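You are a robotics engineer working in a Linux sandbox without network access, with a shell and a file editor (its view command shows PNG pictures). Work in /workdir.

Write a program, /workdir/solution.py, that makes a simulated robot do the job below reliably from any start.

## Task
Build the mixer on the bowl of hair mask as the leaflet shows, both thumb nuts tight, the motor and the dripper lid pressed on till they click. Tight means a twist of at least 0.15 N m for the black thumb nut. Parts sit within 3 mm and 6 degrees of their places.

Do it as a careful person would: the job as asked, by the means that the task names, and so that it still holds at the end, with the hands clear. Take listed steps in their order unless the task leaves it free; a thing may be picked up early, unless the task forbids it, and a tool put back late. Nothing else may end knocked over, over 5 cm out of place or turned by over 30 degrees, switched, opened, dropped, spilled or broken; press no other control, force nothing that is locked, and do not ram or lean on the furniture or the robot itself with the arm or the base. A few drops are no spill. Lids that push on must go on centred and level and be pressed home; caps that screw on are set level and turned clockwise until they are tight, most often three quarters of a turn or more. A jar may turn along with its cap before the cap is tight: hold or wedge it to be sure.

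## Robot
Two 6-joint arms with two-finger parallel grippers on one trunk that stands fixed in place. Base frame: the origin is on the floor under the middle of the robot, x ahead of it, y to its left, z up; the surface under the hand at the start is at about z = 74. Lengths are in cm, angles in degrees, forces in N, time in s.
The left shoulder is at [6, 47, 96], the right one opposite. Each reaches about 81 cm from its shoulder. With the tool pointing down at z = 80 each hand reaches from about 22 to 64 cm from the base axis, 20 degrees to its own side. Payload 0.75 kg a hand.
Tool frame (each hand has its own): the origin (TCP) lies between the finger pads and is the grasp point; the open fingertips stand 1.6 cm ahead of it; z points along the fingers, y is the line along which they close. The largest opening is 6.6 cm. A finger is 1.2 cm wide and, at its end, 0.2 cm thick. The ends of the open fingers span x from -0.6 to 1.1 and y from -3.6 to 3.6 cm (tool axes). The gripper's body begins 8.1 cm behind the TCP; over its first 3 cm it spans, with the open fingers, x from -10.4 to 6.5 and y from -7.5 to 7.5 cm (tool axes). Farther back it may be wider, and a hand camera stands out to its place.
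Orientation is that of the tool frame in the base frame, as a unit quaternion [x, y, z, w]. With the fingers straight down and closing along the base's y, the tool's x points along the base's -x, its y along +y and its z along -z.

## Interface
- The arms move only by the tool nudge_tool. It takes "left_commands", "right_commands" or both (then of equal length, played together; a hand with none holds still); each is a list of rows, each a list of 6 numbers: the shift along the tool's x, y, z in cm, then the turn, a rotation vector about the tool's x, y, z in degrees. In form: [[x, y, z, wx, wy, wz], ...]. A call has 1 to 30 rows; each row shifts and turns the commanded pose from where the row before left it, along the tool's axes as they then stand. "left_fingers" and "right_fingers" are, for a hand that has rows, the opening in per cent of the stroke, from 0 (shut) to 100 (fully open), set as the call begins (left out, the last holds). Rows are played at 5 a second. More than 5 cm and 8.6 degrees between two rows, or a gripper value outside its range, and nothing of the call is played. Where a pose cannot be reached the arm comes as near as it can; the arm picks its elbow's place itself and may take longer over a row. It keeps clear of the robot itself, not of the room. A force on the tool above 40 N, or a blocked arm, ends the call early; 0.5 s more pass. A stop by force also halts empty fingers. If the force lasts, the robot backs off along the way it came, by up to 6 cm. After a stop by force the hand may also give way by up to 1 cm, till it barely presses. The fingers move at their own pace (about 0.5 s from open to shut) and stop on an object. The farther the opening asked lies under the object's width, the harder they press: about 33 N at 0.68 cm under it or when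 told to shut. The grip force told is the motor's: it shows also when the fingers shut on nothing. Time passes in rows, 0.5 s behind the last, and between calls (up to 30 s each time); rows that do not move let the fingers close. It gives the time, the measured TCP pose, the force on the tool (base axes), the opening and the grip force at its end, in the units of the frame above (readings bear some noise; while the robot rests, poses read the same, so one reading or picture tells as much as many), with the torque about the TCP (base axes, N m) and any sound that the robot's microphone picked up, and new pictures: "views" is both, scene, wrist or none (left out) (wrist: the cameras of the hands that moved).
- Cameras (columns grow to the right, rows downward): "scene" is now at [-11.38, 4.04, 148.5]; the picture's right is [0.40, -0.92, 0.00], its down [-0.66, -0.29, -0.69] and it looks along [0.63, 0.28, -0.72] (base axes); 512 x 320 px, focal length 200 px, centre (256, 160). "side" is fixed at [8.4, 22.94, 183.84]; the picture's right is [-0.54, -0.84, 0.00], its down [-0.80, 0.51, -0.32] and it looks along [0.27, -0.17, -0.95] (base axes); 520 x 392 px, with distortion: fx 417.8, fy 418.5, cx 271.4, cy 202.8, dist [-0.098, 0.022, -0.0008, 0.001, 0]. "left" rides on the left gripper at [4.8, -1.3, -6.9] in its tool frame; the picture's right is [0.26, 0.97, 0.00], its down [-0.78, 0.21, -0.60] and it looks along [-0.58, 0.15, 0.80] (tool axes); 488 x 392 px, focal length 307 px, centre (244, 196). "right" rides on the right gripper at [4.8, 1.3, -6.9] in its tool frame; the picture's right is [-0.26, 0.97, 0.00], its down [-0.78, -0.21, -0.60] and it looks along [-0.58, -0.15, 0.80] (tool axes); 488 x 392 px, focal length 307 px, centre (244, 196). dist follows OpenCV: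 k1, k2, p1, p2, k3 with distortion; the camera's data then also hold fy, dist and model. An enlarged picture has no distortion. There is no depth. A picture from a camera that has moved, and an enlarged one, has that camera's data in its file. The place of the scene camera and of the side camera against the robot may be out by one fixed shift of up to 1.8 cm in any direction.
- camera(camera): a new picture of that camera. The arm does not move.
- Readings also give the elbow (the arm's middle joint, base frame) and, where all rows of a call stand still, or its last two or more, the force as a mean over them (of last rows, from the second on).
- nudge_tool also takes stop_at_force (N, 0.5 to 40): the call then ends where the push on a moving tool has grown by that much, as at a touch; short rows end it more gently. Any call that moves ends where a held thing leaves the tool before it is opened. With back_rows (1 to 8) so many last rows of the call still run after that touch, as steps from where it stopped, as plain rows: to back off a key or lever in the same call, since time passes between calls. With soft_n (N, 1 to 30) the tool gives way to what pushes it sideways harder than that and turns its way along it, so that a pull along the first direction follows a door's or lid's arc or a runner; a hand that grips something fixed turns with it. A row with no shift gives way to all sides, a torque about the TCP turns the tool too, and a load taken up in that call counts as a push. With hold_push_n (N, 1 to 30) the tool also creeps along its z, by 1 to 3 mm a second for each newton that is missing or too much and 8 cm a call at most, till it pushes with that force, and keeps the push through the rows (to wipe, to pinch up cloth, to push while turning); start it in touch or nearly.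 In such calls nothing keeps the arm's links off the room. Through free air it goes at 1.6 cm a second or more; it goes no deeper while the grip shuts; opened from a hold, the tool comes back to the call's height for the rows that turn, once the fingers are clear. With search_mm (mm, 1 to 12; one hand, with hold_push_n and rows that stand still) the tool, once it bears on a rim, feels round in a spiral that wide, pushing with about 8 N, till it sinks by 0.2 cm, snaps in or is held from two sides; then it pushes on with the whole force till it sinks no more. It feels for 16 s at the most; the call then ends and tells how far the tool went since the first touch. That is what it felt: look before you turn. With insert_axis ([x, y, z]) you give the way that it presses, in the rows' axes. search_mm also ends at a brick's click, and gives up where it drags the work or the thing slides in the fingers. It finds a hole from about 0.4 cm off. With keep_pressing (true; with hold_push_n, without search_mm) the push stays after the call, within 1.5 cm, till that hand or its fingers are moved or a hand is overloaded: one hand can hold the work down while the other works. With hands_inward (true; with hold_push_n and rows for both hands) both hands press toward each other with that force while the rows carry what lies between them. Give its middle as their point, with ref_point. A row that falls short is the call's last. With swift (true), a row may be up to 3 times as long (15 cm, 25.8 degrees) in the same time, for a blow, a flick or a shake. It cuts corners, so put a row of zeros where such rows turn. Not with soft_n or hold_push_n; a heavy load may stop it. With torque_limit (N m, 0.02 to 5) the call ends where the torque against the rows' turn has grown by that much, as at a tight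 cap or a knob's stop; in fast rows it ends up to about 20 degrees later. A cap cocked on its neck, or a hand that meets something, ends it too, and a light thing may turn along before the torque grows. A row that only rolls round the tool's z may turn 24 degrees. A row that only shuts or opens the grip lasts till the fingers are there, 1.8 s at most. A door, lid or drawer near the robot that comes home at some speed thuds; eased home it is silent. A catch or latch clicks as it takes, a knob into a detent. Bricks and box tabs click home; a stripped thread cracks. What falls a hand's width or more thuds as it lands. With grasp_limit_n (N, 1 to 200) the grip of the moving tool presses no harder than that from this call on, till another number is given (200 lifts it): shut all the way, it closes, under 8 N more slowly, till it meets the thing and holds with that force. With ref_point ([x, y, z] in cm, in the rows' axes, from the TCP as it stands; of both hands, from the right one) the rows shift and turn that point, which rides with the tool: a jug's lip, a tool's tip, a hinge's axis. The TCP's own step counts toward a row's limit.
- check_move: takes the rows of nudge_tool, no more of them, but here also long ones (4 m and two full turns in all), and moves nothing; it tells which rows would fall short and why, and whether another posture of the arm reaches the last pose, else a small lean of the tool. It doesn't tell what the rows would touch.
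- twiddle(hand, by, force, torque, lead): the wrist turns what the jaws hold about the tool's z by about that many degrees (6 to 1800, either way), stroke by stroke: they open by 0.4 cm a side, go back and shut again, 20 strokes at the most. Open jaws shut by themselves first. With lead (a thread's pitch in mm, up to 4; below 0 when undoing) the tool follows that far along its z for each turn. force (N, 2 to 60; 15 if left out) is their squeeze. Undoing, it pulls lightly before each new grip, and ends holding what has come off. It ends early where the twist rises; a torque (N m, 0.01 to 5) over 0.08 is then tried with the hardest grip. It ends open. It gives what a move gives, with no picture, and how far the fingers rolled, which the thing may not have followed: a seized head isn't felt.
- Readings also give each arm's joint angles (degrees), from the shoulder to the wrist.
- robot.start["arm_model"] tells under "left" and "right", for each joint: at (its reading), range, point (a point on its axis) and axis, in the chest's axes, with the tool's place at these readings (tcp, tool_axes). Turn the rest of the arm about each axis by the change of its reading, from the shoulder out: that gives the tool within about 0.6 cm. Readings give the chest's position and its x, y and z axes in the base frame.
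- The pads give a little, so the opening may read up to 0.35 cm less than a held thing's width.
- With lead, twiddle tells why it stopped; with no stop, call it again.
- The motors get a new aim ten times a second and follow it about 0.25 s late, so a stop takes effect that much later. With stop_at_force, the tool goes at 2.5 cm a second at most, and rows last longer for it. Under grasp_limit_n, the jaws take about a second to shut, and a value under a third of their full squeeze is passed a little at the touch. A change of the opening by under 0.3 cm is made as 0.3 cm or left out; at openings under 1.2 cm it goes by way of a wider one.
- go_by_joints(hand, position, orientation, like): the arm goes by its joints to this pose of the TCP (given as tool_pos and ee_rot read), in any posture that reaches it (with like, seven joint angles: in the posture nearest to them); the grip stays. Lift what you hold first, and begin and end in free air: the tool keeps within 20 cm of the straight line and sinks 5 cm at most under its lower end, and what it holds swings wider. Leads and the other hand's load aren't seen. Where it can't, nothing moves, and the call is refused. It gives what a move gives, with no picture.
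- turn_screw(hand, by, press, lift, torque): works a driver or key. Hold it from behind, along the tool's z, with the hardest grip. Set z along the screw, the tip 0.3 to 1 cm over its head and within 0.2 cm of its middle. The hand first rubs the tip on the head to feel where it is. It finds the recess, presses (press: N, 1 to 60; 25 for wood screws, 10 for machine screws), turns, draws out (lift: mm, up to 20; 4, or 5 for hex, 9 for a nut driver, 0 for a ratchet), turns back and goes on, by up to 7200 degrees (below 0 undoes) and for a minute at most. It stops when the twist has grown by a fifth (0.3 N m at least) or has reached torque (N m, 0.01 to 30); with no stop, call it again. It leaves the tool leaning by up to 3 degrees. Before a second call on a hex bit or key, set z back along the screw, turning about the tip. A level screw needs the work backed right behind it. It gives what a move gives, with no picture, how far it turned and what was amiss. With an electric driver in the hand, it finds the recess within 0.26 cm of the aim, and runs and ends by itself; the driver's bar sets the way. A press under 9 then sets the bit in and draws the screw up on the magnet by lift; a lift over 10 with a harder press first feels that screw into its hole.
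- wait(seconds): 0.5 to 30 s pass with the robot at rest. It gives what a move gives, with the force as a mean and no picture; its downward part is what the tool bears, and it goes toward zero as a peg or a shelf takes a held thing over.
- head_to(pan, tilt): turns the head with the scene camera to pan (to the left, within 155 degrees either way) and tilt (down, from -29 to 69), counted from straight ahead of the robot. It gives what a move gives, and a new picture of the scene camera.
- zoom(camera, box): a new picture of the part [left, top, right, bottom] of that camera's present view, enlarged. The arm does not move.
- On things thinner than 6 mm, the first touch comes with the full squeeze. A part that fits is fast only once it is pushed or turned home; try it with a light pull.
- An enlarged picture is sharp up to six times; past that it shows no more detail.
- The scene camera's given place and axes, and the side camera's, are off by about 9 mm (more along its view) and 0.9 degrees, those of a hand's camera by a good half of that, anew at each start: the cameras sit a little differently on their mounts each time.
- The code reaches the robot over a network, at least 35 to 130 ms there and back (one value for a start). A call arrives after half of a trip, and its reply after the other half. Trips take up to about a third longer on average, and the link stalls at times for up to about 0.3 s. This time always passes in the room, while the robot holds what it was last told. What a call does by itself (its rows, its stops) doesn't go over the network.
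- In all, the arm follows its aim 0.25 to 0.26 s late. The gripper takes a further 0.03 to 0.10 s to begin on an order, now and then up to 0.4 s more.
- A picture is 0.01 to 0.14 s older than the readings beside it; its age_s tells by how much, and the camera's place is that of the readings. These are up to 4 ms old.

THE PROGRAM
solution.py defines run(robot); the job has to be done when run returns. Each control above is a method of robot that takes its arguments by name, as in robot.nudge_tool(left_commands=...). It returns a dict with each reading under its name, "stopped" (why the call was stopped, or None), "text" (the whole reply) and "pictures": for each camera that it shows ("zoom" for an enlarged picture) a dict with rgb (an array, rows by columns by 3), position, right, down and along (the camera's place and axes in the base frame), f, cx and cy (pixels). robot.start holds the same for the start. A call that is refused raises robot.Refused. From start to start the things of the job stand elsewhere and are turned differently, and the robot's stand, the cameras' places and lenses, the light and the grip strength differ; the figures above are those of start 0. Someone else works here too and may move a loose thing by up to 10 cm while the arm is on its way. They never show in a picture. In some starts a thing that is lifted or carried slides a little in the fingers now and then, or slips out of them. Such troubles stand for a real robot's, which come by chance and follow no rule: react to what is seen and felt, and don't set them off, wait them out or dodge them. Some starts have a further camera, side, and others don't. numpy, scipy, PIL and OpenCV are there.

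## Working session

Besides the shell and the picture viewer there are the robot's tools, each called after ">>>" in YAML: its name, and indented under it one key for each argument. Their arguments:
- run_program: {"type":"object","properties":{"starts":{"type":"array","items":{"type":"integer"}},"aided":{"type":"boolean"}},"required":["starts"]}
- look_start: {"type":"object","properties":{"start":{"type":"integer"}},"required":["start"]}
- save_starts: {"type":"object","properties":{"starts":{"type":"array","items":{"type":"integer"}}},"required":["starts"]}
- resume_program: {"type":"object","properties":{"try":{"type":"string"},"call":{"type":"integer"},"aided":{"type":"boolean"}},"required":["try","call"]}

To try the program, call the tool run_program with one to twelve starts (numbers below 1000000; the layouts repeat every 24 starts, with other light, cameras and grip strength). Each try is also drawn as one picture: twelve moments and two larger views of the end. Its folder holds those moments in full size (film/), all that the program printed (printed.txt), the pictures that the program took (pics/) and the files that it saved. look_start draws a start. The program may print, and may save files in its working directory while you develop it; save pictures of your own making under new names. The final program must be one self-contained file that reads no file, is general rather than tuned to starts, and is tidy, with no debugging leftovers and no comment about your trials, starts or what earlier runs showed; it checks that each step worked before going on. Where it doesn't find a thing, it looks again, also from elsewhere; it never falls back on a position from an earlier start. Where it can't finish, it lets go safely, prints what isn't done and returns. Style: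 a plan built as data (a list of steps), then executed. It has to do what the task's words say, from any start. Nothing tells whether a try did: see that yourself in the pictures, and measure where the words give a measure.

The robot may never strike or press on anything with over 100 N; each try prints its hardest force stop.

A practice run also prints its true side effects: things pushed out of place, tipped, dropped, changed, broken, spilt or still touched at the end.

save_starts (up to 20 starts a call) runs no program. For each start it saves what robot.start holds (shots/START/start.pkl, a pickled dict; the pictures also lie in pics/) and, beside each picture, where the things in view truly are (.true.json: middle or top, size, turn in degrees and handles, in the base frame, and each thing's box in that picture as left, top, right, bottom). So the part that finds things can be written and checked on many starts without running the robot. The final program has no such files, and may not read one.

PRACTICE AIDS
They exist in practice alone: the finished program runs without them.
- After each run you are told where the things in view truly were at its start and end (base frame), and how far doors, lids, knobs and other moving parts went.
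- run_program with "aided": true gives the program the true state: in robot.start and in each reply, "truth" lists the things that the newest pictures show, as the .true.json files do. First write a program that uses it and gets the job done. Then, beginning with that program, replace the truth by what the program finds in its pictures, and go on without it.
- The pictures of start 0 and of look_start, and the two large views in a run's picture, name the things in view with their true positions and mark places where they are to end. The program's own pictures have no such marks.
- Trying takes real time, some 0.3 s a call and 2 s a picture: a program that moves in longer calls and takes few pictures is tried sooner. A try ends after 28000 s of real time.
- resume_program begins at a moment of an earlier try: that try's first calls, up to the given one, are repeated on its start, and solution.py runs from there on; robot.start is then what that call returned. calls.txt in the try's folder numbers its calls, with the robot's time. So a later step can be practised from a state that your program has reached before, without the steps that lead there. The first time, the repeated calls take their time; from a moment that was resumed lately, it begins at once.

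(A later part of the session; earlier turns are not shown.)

View /workdir/v/a.png

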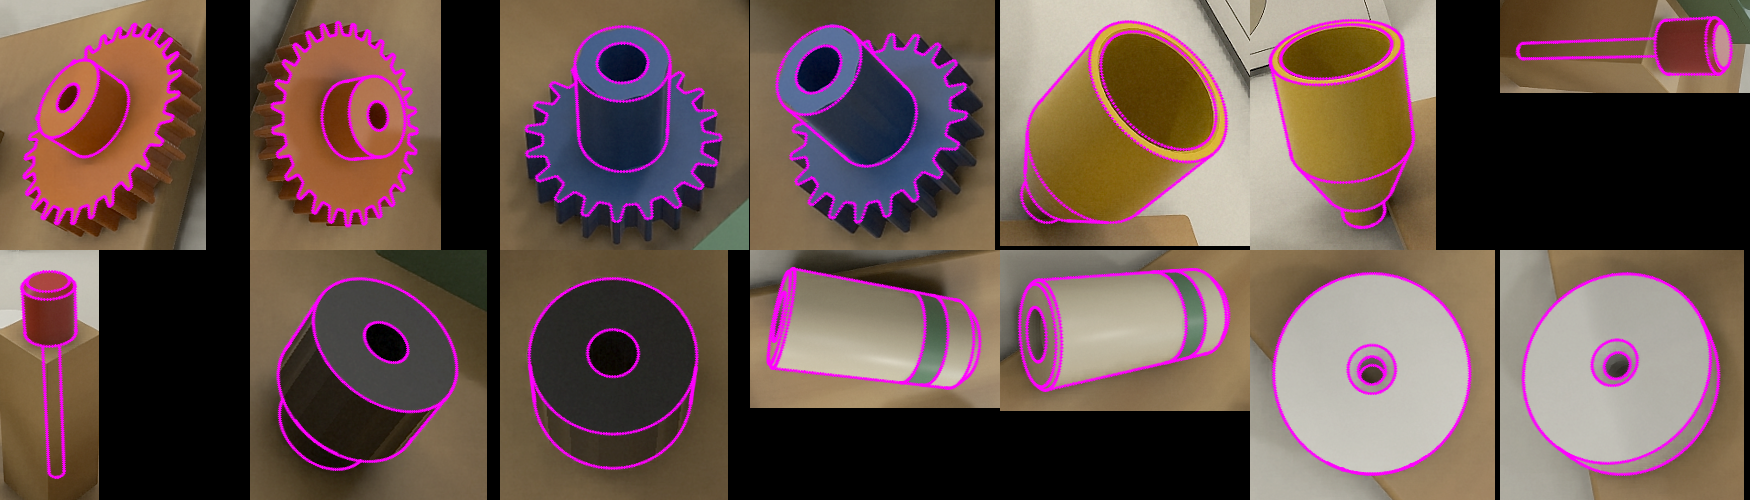

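```bash
cd /workdir; wc -l src/*.py; cat src/a_base.py src/b_solids.py src/c_parts.py
```

```text
  110 src/a_base.py
  199 src/b_solids.py
  136 src/c_parts.py
  165 src/d_view.py
   99 src/e_belief.py
  227 src/f_arm.py
  105 src/g_grips.py
  200 src/h_bench.py
  124 src/i_ways.py
  151 src/j_hands.py
   85 src/k_fit.py
   59 src/m_job.py
 1660 total
from contextlib import suppress
from dataclasses import dataclass, field
from functools import cache
from itertools import product

import cv2
import numpy as np
from scipy.spatial import ConvexHull
from scipy.spatial.transform import Rotation

cv2.setNumThreads(1)

# ---------------------------------------------------------------- frames (cm, degrees)

UP = np.array([0.0, 0.0, 1.0])
TABLE_Z = 74.0
BOARD_Z = 74.8


def turn(axis, degrees):
    """Rotation about x, y or z (0, 1, 2) as a 4 x 4 frame; an array of angles gives a stack."""
    angle = np.radians(degrees)
    frame = np.zeros(np.shape(angle) + (4, 4))
    i, j = (axis + 1) % 3, (axis + 2) % 3
    frame[..., axis, axis] = frame[..., 3, 3] = 1
    frame[..., i, i] = frame[..., j, j] = np.cos(angle)
    frame[..., j, i] = np.sin(angle)
    frame[..., i, j] = -np.sin(angle)
    return frame


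def shift(x=0.0, y=0.0, z=0.0):
    frame = np.eye(4)
    frame[:3, 3] = x, y, z
    return frame


def make_frame(rotation, position):
    frame = np.eye(4)
    frame[:3, :3], frame[:3, 3] = rotation, position
    return frame


def inverse(frame):
    return np.linalg.inv(frame)


def carry(frame, points):
    return np.asarray(points, float) @ frame[:3, :3].T + frame[:3, 3]


def unit(vectors):
    return vectors / np.maximum(np.linalg.norm(vectors, axis=-1, keepdims=True), 1e-12)


def length(vector):
    return float(np.linalg.norm(vector))


def cross(a, b):
    return a[..., [1, 2, 0]] * b[..., [2, 0, 1]] - a[..., [2, 0, 1]] * b[..., [1, 2, 0]]


def rotation_of(vector):
    return cv2.Rodrigues(np.radians(np.asarray(vector, float)))[0]


def vector_of(rotation):
    return Rotation.from_matrix(rotation).as_rotvec(degrees=True)


def turn_between(a, b):
    """The shortest rotation vector that takes direction a to direction b."""
    axis = cross(unit(a), unit(b))
    return unit(axis) * np.degrees(np.arctan2(length(axis), unit(a) @ unit(b)))


def nudged(frame, step, pivot=None):
    """The frame shifted by step[:3] and turned by step[3:] about a pivot, all in outer axes."""
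    pivot = frame[:3, 3] if pivot is None else pivot
    rotation = rotation_of(step[3:])
    return make_frame(rotation @ frame[:3, :3], rotation @ (frame[:3, 3] - pivot) + pivot + step[:3])


def difference(frame, other, point=(0, 0, 0)):
    """Shift of a body point and turn that lead from other to frame."""
    return np.r_[carry(frame, point) - carry(other, point), vector_of(frame[:3, :3] @ other[:3, :3].T)]


def tilt_of(frame):
    return float(np.degrees(np.arccos(np.clip(frame[2, 2], -1, 1))))


def yaw_of(frame):
    return float(np.degrees(np.arctan2(frame[1, 0] - frame[0, 1], frame[0, 0] + frame[1, 1])))


def wrap(degrees, period=360.0):
    return (degrees + period / 2) % period - period / 2


def levelled(frame):
    return shift(*frame[:3, 3]) @ turn(2, yaw_of(frame))


def ring(radius, count, phase=0.0):
    angles = np.radians(phase + np.arange(count) * 360 / count)
    return radius * np.c_[np.cos(angles), np.sin(angles)]


# ---------------------------------------------------------------- solids


def strokes(starts, ends, spacing):
    """Points and directions along straight edges."""
    span = np.linalg.norm(ends - starts, axis=1)
    counts = np.maximum(np.round(span / spacing).astype(int), 1)
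    index = np.repeat(np.arange(len(starts)), counts)
    share = (np.arange(len(index)) - np.repeat(np.cumsum(counts) - counts, counts) + 0.5) / counts[index]
    return starts[index] + share[:, None] * (ends - starts)[index], unit(ends - starts)[index], index


class Lathe:
    """A turned solid. The profile runs anticlockwise through (radius, height, weight of that edge)."""

    def __init__(self, profile, colour, frame=None, outline=1.0):
        profile = np.array(profile, float)
        self.corners, self.weights = profile[:, :2], profile[:, 2]
        self.steps = np.roll(self.corners, -1, 0) - self.corners
        self.walls = (self.corners[:, 0] + np.roll(self.corners[:, 0], -1)) > 1e-6
        self.colour, self.outline = colour, outline
        self.frame = np.eye(4) if frame is None else frame
        self.back = inverse(self.frame)
        self.hull = carry(self.frame, [(*xy, z) for r, z in self.corners for xy in ring(r, 16)])

    def edges(self, eye, spacing):
        eye = carry(self.back, eye)
        found = []
        for (radius, z), weight in zip(self.corners, self.weights):
            if weight > 0:
                xy = ring(1.0, max(int(2 * np.pi * radius / spacing), 12), 7.0)
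                flat = np.zeros(len(xy))
                found.append((np.c_[radius * xy, flat + z], np.c_[-xy[:, 1], xy[:, 0], flat], flat + weight))
        sides = (self.steps[:, 1] > 0.5 * spacing) & self.walls & (self.outline > 0)
        start, step = self.corners[sides], self.steps[sides]
        cosine = (start[:, 0] + step[:, 0] / step[:, 1] * (eye[2] - start[:, 1])) / max(length(eye[:2]), 1e-6)
        seen = np.abs(cosine) < 0.97
        if seen.any():
            start, end = np.tile(start[seen], (2, 1)), np.tile((start + step)[seen], (2, 1))
            angle = np.arctan2(eye[1], eye[0]) + np.r_[np.arccos(cosine[seen]), -np.arccos(cosine[seen])]
            way = np.c_[np.cos(angle), np.sin(angle)]
            points, along, _ = strokes(np.c_[way * start[:, :1], start[:, 1]], np.c_[way * end[:, :1], end[:, 1]], spacing)
            found.append((points, along, np.full(len(points), self.outline)))
        return [(carry(self.frame, p), d @ self.frame[:3, :3].T, w) for p, d, w in found]

    def hit(self, eye, rays):
        """How far along each ray the solid begins."""
        eye, rays = carry(self.back, eye), rays @ self.frame[:3, :3]
        (r, z), (dr, dz) = self.corners[self.walls].T, self.steps[self.walls].T
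        flat = np.abs(dz) < 1e-6
        rise = np.where(np.abs(rays[:, 2:]) < 1e-9, 1e-9, rays[:, 2:])
        a0, b0, c0 = (rays[:, :2] ** 2).sum(1)[:, None], (rays[:, :2] @ eye[:2])[:, None], eye[:2] @ eye[:2]
        t = (z[flat] - eye[2]) / rise
        share = (np.sqrt(np.maximum(a0 * t * t + 2 * b0 * t + c0, 0)) - r[flat]) / dr[flat]
        nearest = np.where((share >= 0) & (share <= 1) & (t > 0), t, np.inf).min(1, initial=np.inf)
        r, z, slope, dz = r[~flat], z[~flat], dr[~flat] / dz[~flat], dz[~flat]
        m, k = r + slope * (eye[2] - z), slope * rise
        a, b, c = a0 - k * k + 1e-12, b0 - m * k, c0 - m * m
        square = b * b - a * c
        root = np.sqrt(np.maximum(square, 0))
        for t in ((-b - root) / a, (-b + root) / a):
            share = (eye[2] + t * rise - z) / dz
            good = (square > 0) & (share >= 0) & (share <= 1) & (t > 0)
            nearest = np.minimum(nearest, np.where(good, t, np.inf).min(1, initial=np.inf))
        return nearest

    def distance(self, points):
        points = carry(self.back, points)
        r = np.hypot(points[:, :1], points[:, 1:2]) - self.corners[self.walls, 0]
        z = points[:, 2:] - self.corners[self.walls, 1]
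        dr, dz = self.steps[self.walls].T
        share = np.clip((r * dr + z * dz) / (dr * dr + dz * dz), 0, 1)
        gap = np.sqrt(((r - share * dr) ** 2 + (z - share * dz) ** 2).min(1))
        crossings = ((z >= 0) != (z >= dz)) & (r < z * dr / np.where(dz == 0, 1, dz))
        return np.where(crossings.sum(1) % 2 == 1, -gap, gap)


class Block:
    """A convex solid round the given corners."""

    def __init__(self, corners, colour, weight=1.0):
        self.hull, self.colour = np.array(corners, float), colour
        hull = ConvexHull(self.hull)
        self.planes = hull.equations[np.unique(hull.equations.round(4), axis=0, return_index=True)[1]]
        ends = [(np.delete(face, k), i, j) for i, face in enumerate(hull.simplices)
                for k, j in enumerate(hull.neighbors[i]) if i < j and hull.equations[i, :3] @ hull.equations[j, :3] < 0.999]
        self.ends = self.hull[np.array([e[0] for e in ends])]
        self.faces = hull.equations[np.array([e[1:] for e in ends])]
        self.weight = weight

    def edges(self, eye, spacing):
        facing = (self.faces @ np.r_[eye, 1] > 0).sum(1)
        if self.weight == 0 or not facing.any():
            return []
        points, along, index = strokes(self.ends[facing > 0, 0], self.ends[facing > 0, 1], spacing)
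        sharp = 1 - (self.faces[:, 0, :3] * self.faces[:, 1, :3]).sum(1)
        return [(points, along, self.weight * np.where(facing == 1, 1, np.minimum(sharp, 1))[facing > 0][index])]

    def hit(self, eye, rays):
        height, closing = self.planes @ np.r_[eye, 1], rays @ self.planes[:, :3].T
        t = -height / np.where(np.abs(closing) < 1e-9, 1e-9, closing)
        enter, leave = np.where(closing < 0, t, 0).max(1), np.where(closing >= 0, t, np.inf).min(1)
        return np.where((enter > 0) & (enter < leave), enter, np.inf)

    def distance(self, points):
        return (points @ self.planes[:, :3].T + self.planes[:, 3]).max(1)


class Trace:
    """Edges without a body: a closed line of corners at some height, or a circle."""

    colour = None

    def __init__(self, outline, z, weight=1.0, keep=None):
        self.hull = np.c_[outline, np.full(len(outline), z)]
        self.keep = np.arange(len(outline)) if keep is None else np.array(keep)
        self.weight = weight

    def edges(self, eye, spacing):
        starts, ends = self.hull[self.keep], np.roll(self.hull, -1, 0)[self.keep]
        points, along, _ = strokes(starts, ends, spacing)
        stride = max(int(len(points) * spacing / np.linalg.norm(ends - starts, axis=1).sum()), 1)
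        stride -= 1 - stride % 2
        return [(points[::stride], along[::stride], np.full(len(points[::stride]), self.weight))]


class Bore(Trace):
    """A round hole in a level face; rims are (radius, depth, weight), from the face down."""

    def __init__(self, x, y, z, rims):
        super().__init__(ring(rims[0][0], 8) + (x, y), z)
        self.middle, self.rims = np.array([x, y, z]), rims

    def edges(self, eye, spacing):
        eye, found = eye - self.middle, []
        for k, (radius, depth, weight) in enumerate(self.rims if eye[2] > 0 else ()):
            xy = ring(1.0, max(int(2 * np.pi * radius / spacing), 12), 7.0)
            points = np.c_[radius * xy, np.full(len(xy), -depth)]
            keep = np.ones(len(xy), bool)
            for wide, level, _ in self.rims[:k]:
                keep &= np.linalg.norm(points[:, :2] + (eye - points)[:, :2] * (depth - level) / (eye[2] + depth), axis=1) < wide
            points = points + (eye - points) * depth / (eye[2] + depth) + self.middle
            found.append((points[keep], np.c_[-xy[:, 1], xy[:, 0], 0 * xy[:, 0]][keep], np.full(keep.sum(), weight)))
        return found


def circle(x, y, z, radius, weight=1.0):
    return Trace(ring(radius, 72) + (x, y), z, weight)


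def prism(outline, low, high, colour, weight=1.0):
    return Block([(*xy, z) for xy in outline for z in (low, high)], colour, weight)


def box(x, y, z, colour=None, weight=1.0):
    return Block([(a, b, c) for a in x for b in y for c in z], colour, weight)


def rod(start, end, radius, colour, outline=1.0):
    way = np.subtract(end, start)
    frame = make_frame(rotation_of(turn_between(UP, way)), start)
    return Lathe([(0, 0, 0), (radius, 0, 0), (radius, length(way), 0), (0, length(way), 0)], colour, frame, outline)


class Shape:
    """Solids and traces that make up one rigid thing. Glass solids hide nothing."""

    def __init__(self, *pieces):
        self.pieces = pieces
        self.solids = [p for p in pieces if not isinstance(p, Trace)]
        self.opaque = [p for p in self.solids if p.colour != "glass"]
        self.hull = np.vstack([p.hull for p in pieces])
        self.centre = (self.hull.min(0) + self.hull.max(0)) / 2
        self.half = np.ptp(self.hull, axis=0) / 2
        self.radius = float(np.linalg.norm(self.hull - self.centre, axis=1).max())

    def edges(self, eye, spacing):
        found = [e for piece in self.pieces for e in piece.edges(eye, spacing)]
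        return [np.concatenate(column) for column in zip(*found)]

    def hit(self, eye, rays):
        return np.array([solid.hit(eye, rays) for solid in self.opaque]).reshape(-1, len(rays))

    def distance(self, points):
        return np.min([solid.distance(points) for solid in self.solids], axis=0)


def depth_along(bodies, eye, rays):
    """How far each ray runs before it meets one of the (shape, frame) bodies."""
    depth = np.full(len(rays), np.inf)
    for shape, frame in bodies:
        centre = carry(frame, shape.centre) - eye
        near = centre @ centre - np.maximum(rays @ centre, 0) ** 2 < shape.radius ** 2
        if near.any():
            found = shape.hit(carry(inverse(frame), eye), rays[near] @ frame[:3, :3]).min(0, initial=np.inf)
            depth[near] = np.minimum(depth[near], found)
    return depth


# ---------------------------------------------------------------- the parts and the hand


@dataclass(eq=False)
class Kind:
    """A sort of part. Its z axis points up once it is fitted."""

    name: str
    shape: Shape
    bands: tuple = ()        # (radius, low, high) of the round stretches that the fingers may take
    handle: tuple = (0, 0)   # where the axis of those stretches lies
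    period: float = 0.0      # the turn after which it looks the same; 0 for a plain turned part
    keyed: bool = False      # it has to be fitted at a given turn
    stands: bool = True      # it may be set down upright on the way
    heft: float = 0.0        # how much it matters to hold it near its middle
    least: float = 0.33      # the share of its edges that must be found in a picture


def toothed(count, root, tip, height, colour):
    tooth = [(root, -0.11, 0), (tip, -0.047, 0), (tip, 0.047, 0), (root, 0.11, 0)]
    outline = np.vstack([carry(turn(2, 360 * k / count), tooth)[:, :2] for k in range(count)])
    return Lathe([(0.3, 0, 0), (tip, 0, 0), (tip, height, 0), (0.3, height, 0)], colour, outline=0), Trace(outline, height)


def post(x, y, foot, wide, shoulder, slim, top, colour, chamfer=0.1):
    return Lathe([(0, foot, 0), (wide, foot, 0.5), (wide, shoulder, 0.5), (slim, shoulder, 0.5), (slim, top - chamfer, 0.4),
                  (slim - chamfer, top, 1), (0, top, 0)], colour, shift(x, y))


SHAFTS = ((2.2, 0.0), (-2.2, 0.0))
STUDS = ((5.5, 0.4), (-5.5, 0.4))
DRIVE = (1.2, 3.72)
SPOUT = (0.0, -5.5)
WIRE = ((0.63, 0, 0.44), (1.93, 0, 0.82), (1.93, 0, 4.55), (0.3, 0, 5.98))

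BOWL = Kind("bowl", Shape(
    Lathe([(0, 0, 0), (6.3, 0, 0.5), (7.8, 8.0, 1), (7.8, 8.6, 1), (7.8, 8.8, 0.2), (7.4, 8.8, 0.2), (6.4, 1.5, 0), (0, 1.5, 0)],
          "glass", outline=0),
    Lathe([(0, 1.5, 0), (6.4, 1.5, 0), (6.54, 2.13, 1), (0, 2.13, 0)], "yellow", outline=0),
    *[Lathe([(0, 2.13, 0), (0.3, 2.13, 1), (0.3, 3.52, 2), (0.14, 3.72, 3), (0, 3.72, 0)], "steel", shift(x, y), 2) for x, y in SHAFTS]),
    period=180, keyed=True)
BEATER = Kind("beater", Shape(
    Lathe([(0, 0, 0), (0.63, 0, 1), (0.63, 2.55, 0.5), (0.3, 3.03, 0.3), (0.3, 10.27, 1), (0.17, 10.4, 2), (0, 10.4, 0)], "steel"),
    *[rod(carry(turn(2, a), p), carry(turn(2, a), q), 0.095, "steel", 0.5) for a in (0, 90, 180, 270) for p, q in zip(WIRE, WIRE[1:])]),
    bands=((0.3, 6.4, 10.3),), period=90, stands=False, heft=0.05)
LID = Kind("lid", Shape(
    Lathe([(0, -1.27, 0), (7.3, -1.27, 0), (7.3, -0.45, 0), (8, -0.45, 0.5), (8, 0, 1), (0, 0, 0)], "cream"),
    *[Bore(x, y, 0, [(0.88, 0, 2), (0.79, 0.1, 2)]) for x, y in SHAFTS], Bore(*SPOUT, 0, [(0.82, 0, 2), (0.73, 0.1, 2)]),
    *[post(x, y, 0, 0.6, 2.83, 0.3, 4.13, "cream") for x, y in STUDS], post(*DRIVE, 0, 0.8, 0.9, 0.4, 3.24, "cream")),
    bands=((0.4, 0.9, 3.14),), handle=DRIVE, period=360, keyed=True)
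BUSH = Kind("bush", Shape(
    Lathe([(0.323, 0, 0.5), (0.637, 0, 0.5), (0.757, 0.12, 0.5), (0.757, 0.49, 0.5), (1.1, 0.49, 1), (1.1, 1.4, 1), (0.323, 1.4, 1)], "grey")),
    bands=((1.1, 0.49, 1.4),))
ORANGE = Kind("orange gear", Shape(
    *toothed(28, 1.883, 2.17, 0.75, "orange"), Lathe([(0.3, 0.75, 0), (0.837, 0.75, 1), (0.837, 1.6, 2), (0.3, 1.6, 2)], "orange", outline=2)),
    bands=((0.837, 0.75, 1.6), (2.15, 0, 0.75)), period=360 / 28)
BLUE = Kind("blue gear", Shape(
    *toothed(20, 1.283, 1.56, 0.87, "blue"), Lathe([(0.38, 0.87, 0), (0.71, 0.87, 0.5), (0.71, 2.6, 1), (0.38, 2.6, 1)], "blue")),
    bands=((0.73, 0.87, 2.6), (1.55, 0, 0.87)), period=360 / 20)
COVER = Kind("cover", Shape(
    prism([(s * x, y) for s in (1, -1) for x, y in ((4.61, -3.0), (6.62, -1.21), (6.62, 2.39), (2.8, 6.42))], 0, 3.26, "green"),
    Lathe([(2.25, 3.26, 0.5), (2.585, 3.26, 0.5), (2.585, 4.8, 1), (2.25, 4.8, 1)], "green", shift(*DRIVE)),
    circle(*DRIVE, 3.26, 0.96), *[circle(x, y, 3.26, 0.36, 2) for x, y in STUDS]),
    bands=((2.585, 3.26, 4.8),), handle=DRIVE, period=360, keyed=True)
NUT = Kind("thumb nut", Shape(
    Lathe([(0.328, 0.1, 0.5), (0.44, 0, 0.5), (0.717, 0, 1), (0.717, 0.706, 0.5), (0.98, 0.706, 0.3), (1.08, 0.81, 0.7), (1.08, 2.0, 1),
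           (0.328, 2.0, 1)], "black")),
    bands=((1.09, 0.81, 2.0), (0.717, 0, 0.7)))
MOTOR = Kind("motor", Shape(
    Lathe([(0, 0.8, 0), (1.09, 0.8, 0), (1.09, 0, 0.7), (2.045, 0, 0.5), (2.2, 0.155, 0.7), (2.2, 6.21, 0), (0, 6.21, 0)], "cream"),
    Lathe([(0, 6.21, 0), (2.2, 6.21, 1), (2.2, 7.4, 1), (0, 7.4, 0)], "green"),
    Lathe([(0, 7.4, 0), (2.2, 7.4, 0), (2.2, 8.78, 0.3), (1.774, 9.4, 0.5), (0, 9.4, 0)], "cream"),
    Lathe([(0, 9.4, 0), (1.084, 9.4, 1), (1.084, 9.7, 0.7), (0, 9.8, 0)], "green")),
    bands=((2.2, 0.2, 8.75),), heft=0.25)
DRIPPER = Kind("dripper", Shape(
    Lathe([(0.29, 0, 1), (0.545, 0, 0.5), (0.693, 0.15, 0.5), (0.693, 1.2, 0.7), (1.09, 1.2, 1), (1.9, 3.0, 0.5), (1.9, 6.2, 1),
           (1.6, 6.2, 1), (1.6, 3.1, 0), (0.29, 1.3, 0)], "yellow")),
    bands=((1.9, 3.0, 6.2), (0.693, 0.15, 1.2)), stands=False, heft=0.05)
CAP = Kind("dripper lid", Shape(
    Lathe([(0.282, 0, 0.3), (1.45, 0, 0.3), (1.55, 0.5, 0), (2.0, 0.5, 1), (2.0, 1.5, 1), (0.485, 1.5, 1.5), (0.282, 1.3, 1.5)], "white")),
    bands=((2.0, 0.5, 1.5),))
PIN = Kind("drip pin", Shape(
    Lathe([(0, 0, 0), (0.15, 0, 0.5), (0.25, 0.1, 0.5), (0.25, 5.52, 0), (0, 5.52, 0)], "steel"),
    Lathe([(0, 5.52, 0), (0.75, 5.52, 1), (0.75, 7.04, 0.7), (0.6, 7.2, 0.7), (0, 7.2, 0)], "red")),
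    bands=((0.75, 5.52, 7.05), (0.25, 0.5, 5.5)), stands=False)

TIP = 1.64
PAD = np.array([0.3, 0.0, 0.7])
STROKE = 6.6
FINGER = ((TIP, -0.155, 0.837, 0.0, 0.156), (-3.0, -1.83, 1.75, 0.47, 2.21), (-4.4, -2.3, 2.1, 0.6, 3.1), (-8.1, -2.0, 2.6, 0.6, 3.4))
PALM = (((-2.3, 2.7), (-7.5, 7.5), (-10.6, -8.1)), ((2.7, 6.5), (-2.6, 2.6), (-9.6, -6.5)),
        ((-10.4, -2.3), (-2.4, 2.4), (-14.5, -9.0)), ((-3.2, 3.2), (-3.6, 3.6), (-22.0, -10.6)))


def finger_blocks(gap, sections, grown=0.0):
    return [Block([(x, side * (gap / 2 + y), z + grown) for z, x0, x1, y0, y1 in sections
                   for x in (x0 - grown, x1 + grown) for y in (y0, y1 + grown)], "black") for side in (1, -1)]


@cache
def hand_shape(gap):
    """The hand with its fingers at a gap, a little larger than life."""
    return Shape(*finger_blocks(gap, FINGER[:2], 0.04), *finger_blocks(gap, FINGER[1:], 0.1), *[box(*sides, "black") for sides in PALM])


@cache
def fingertips(gap):
    """The front parts of the fingers, with only the edges that are really there."""
    blocks = finger_blocks(gap, FINGER[:2])
    for block in blocks:
        real = block.ends[:, :, 2].max(1) > 0
        block.ends, block.faces = block.ends[real], block.faces[real]
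    return Shape(*blocks)


def fill(low, high, radius):
    """Middles of a row of balls that just fills a stretch."""
    inner = max(high - low - 2 * radius, 0)
    return (low + high) / 2 + np.linspace(-inner / 2, inner / 2, int(np.ceil(inner / (1.5 * radius))) + 1)


@cache
def hand_balls(gap):
    """Rows of x, y, z and radius that fill the hand."""
    balls, z = [], TIP - 0.1
    while z > -8:
        x0, x1, y0, y1 = (np.interp(-z, [-row[0] for row in FINGER], [row[k] for row in FINGER]) for k in range(1, 5))
        radius = (y1 - y0) / 2
        balls += [(x, side * (gap / 2 + y0 + radius), z, radius) for x in fill(x0, x1, radius) for side in (1, -1)]
        z -= 1.6 * radius
    for sides in PALM:
        radius = min(high - low for low, high in sides) / 2
        balls += [(*middle, 1.1 * radius) for middle in product(*[fill(low, high, radius) for low, high in sides])]
    return np.array(balls)
```

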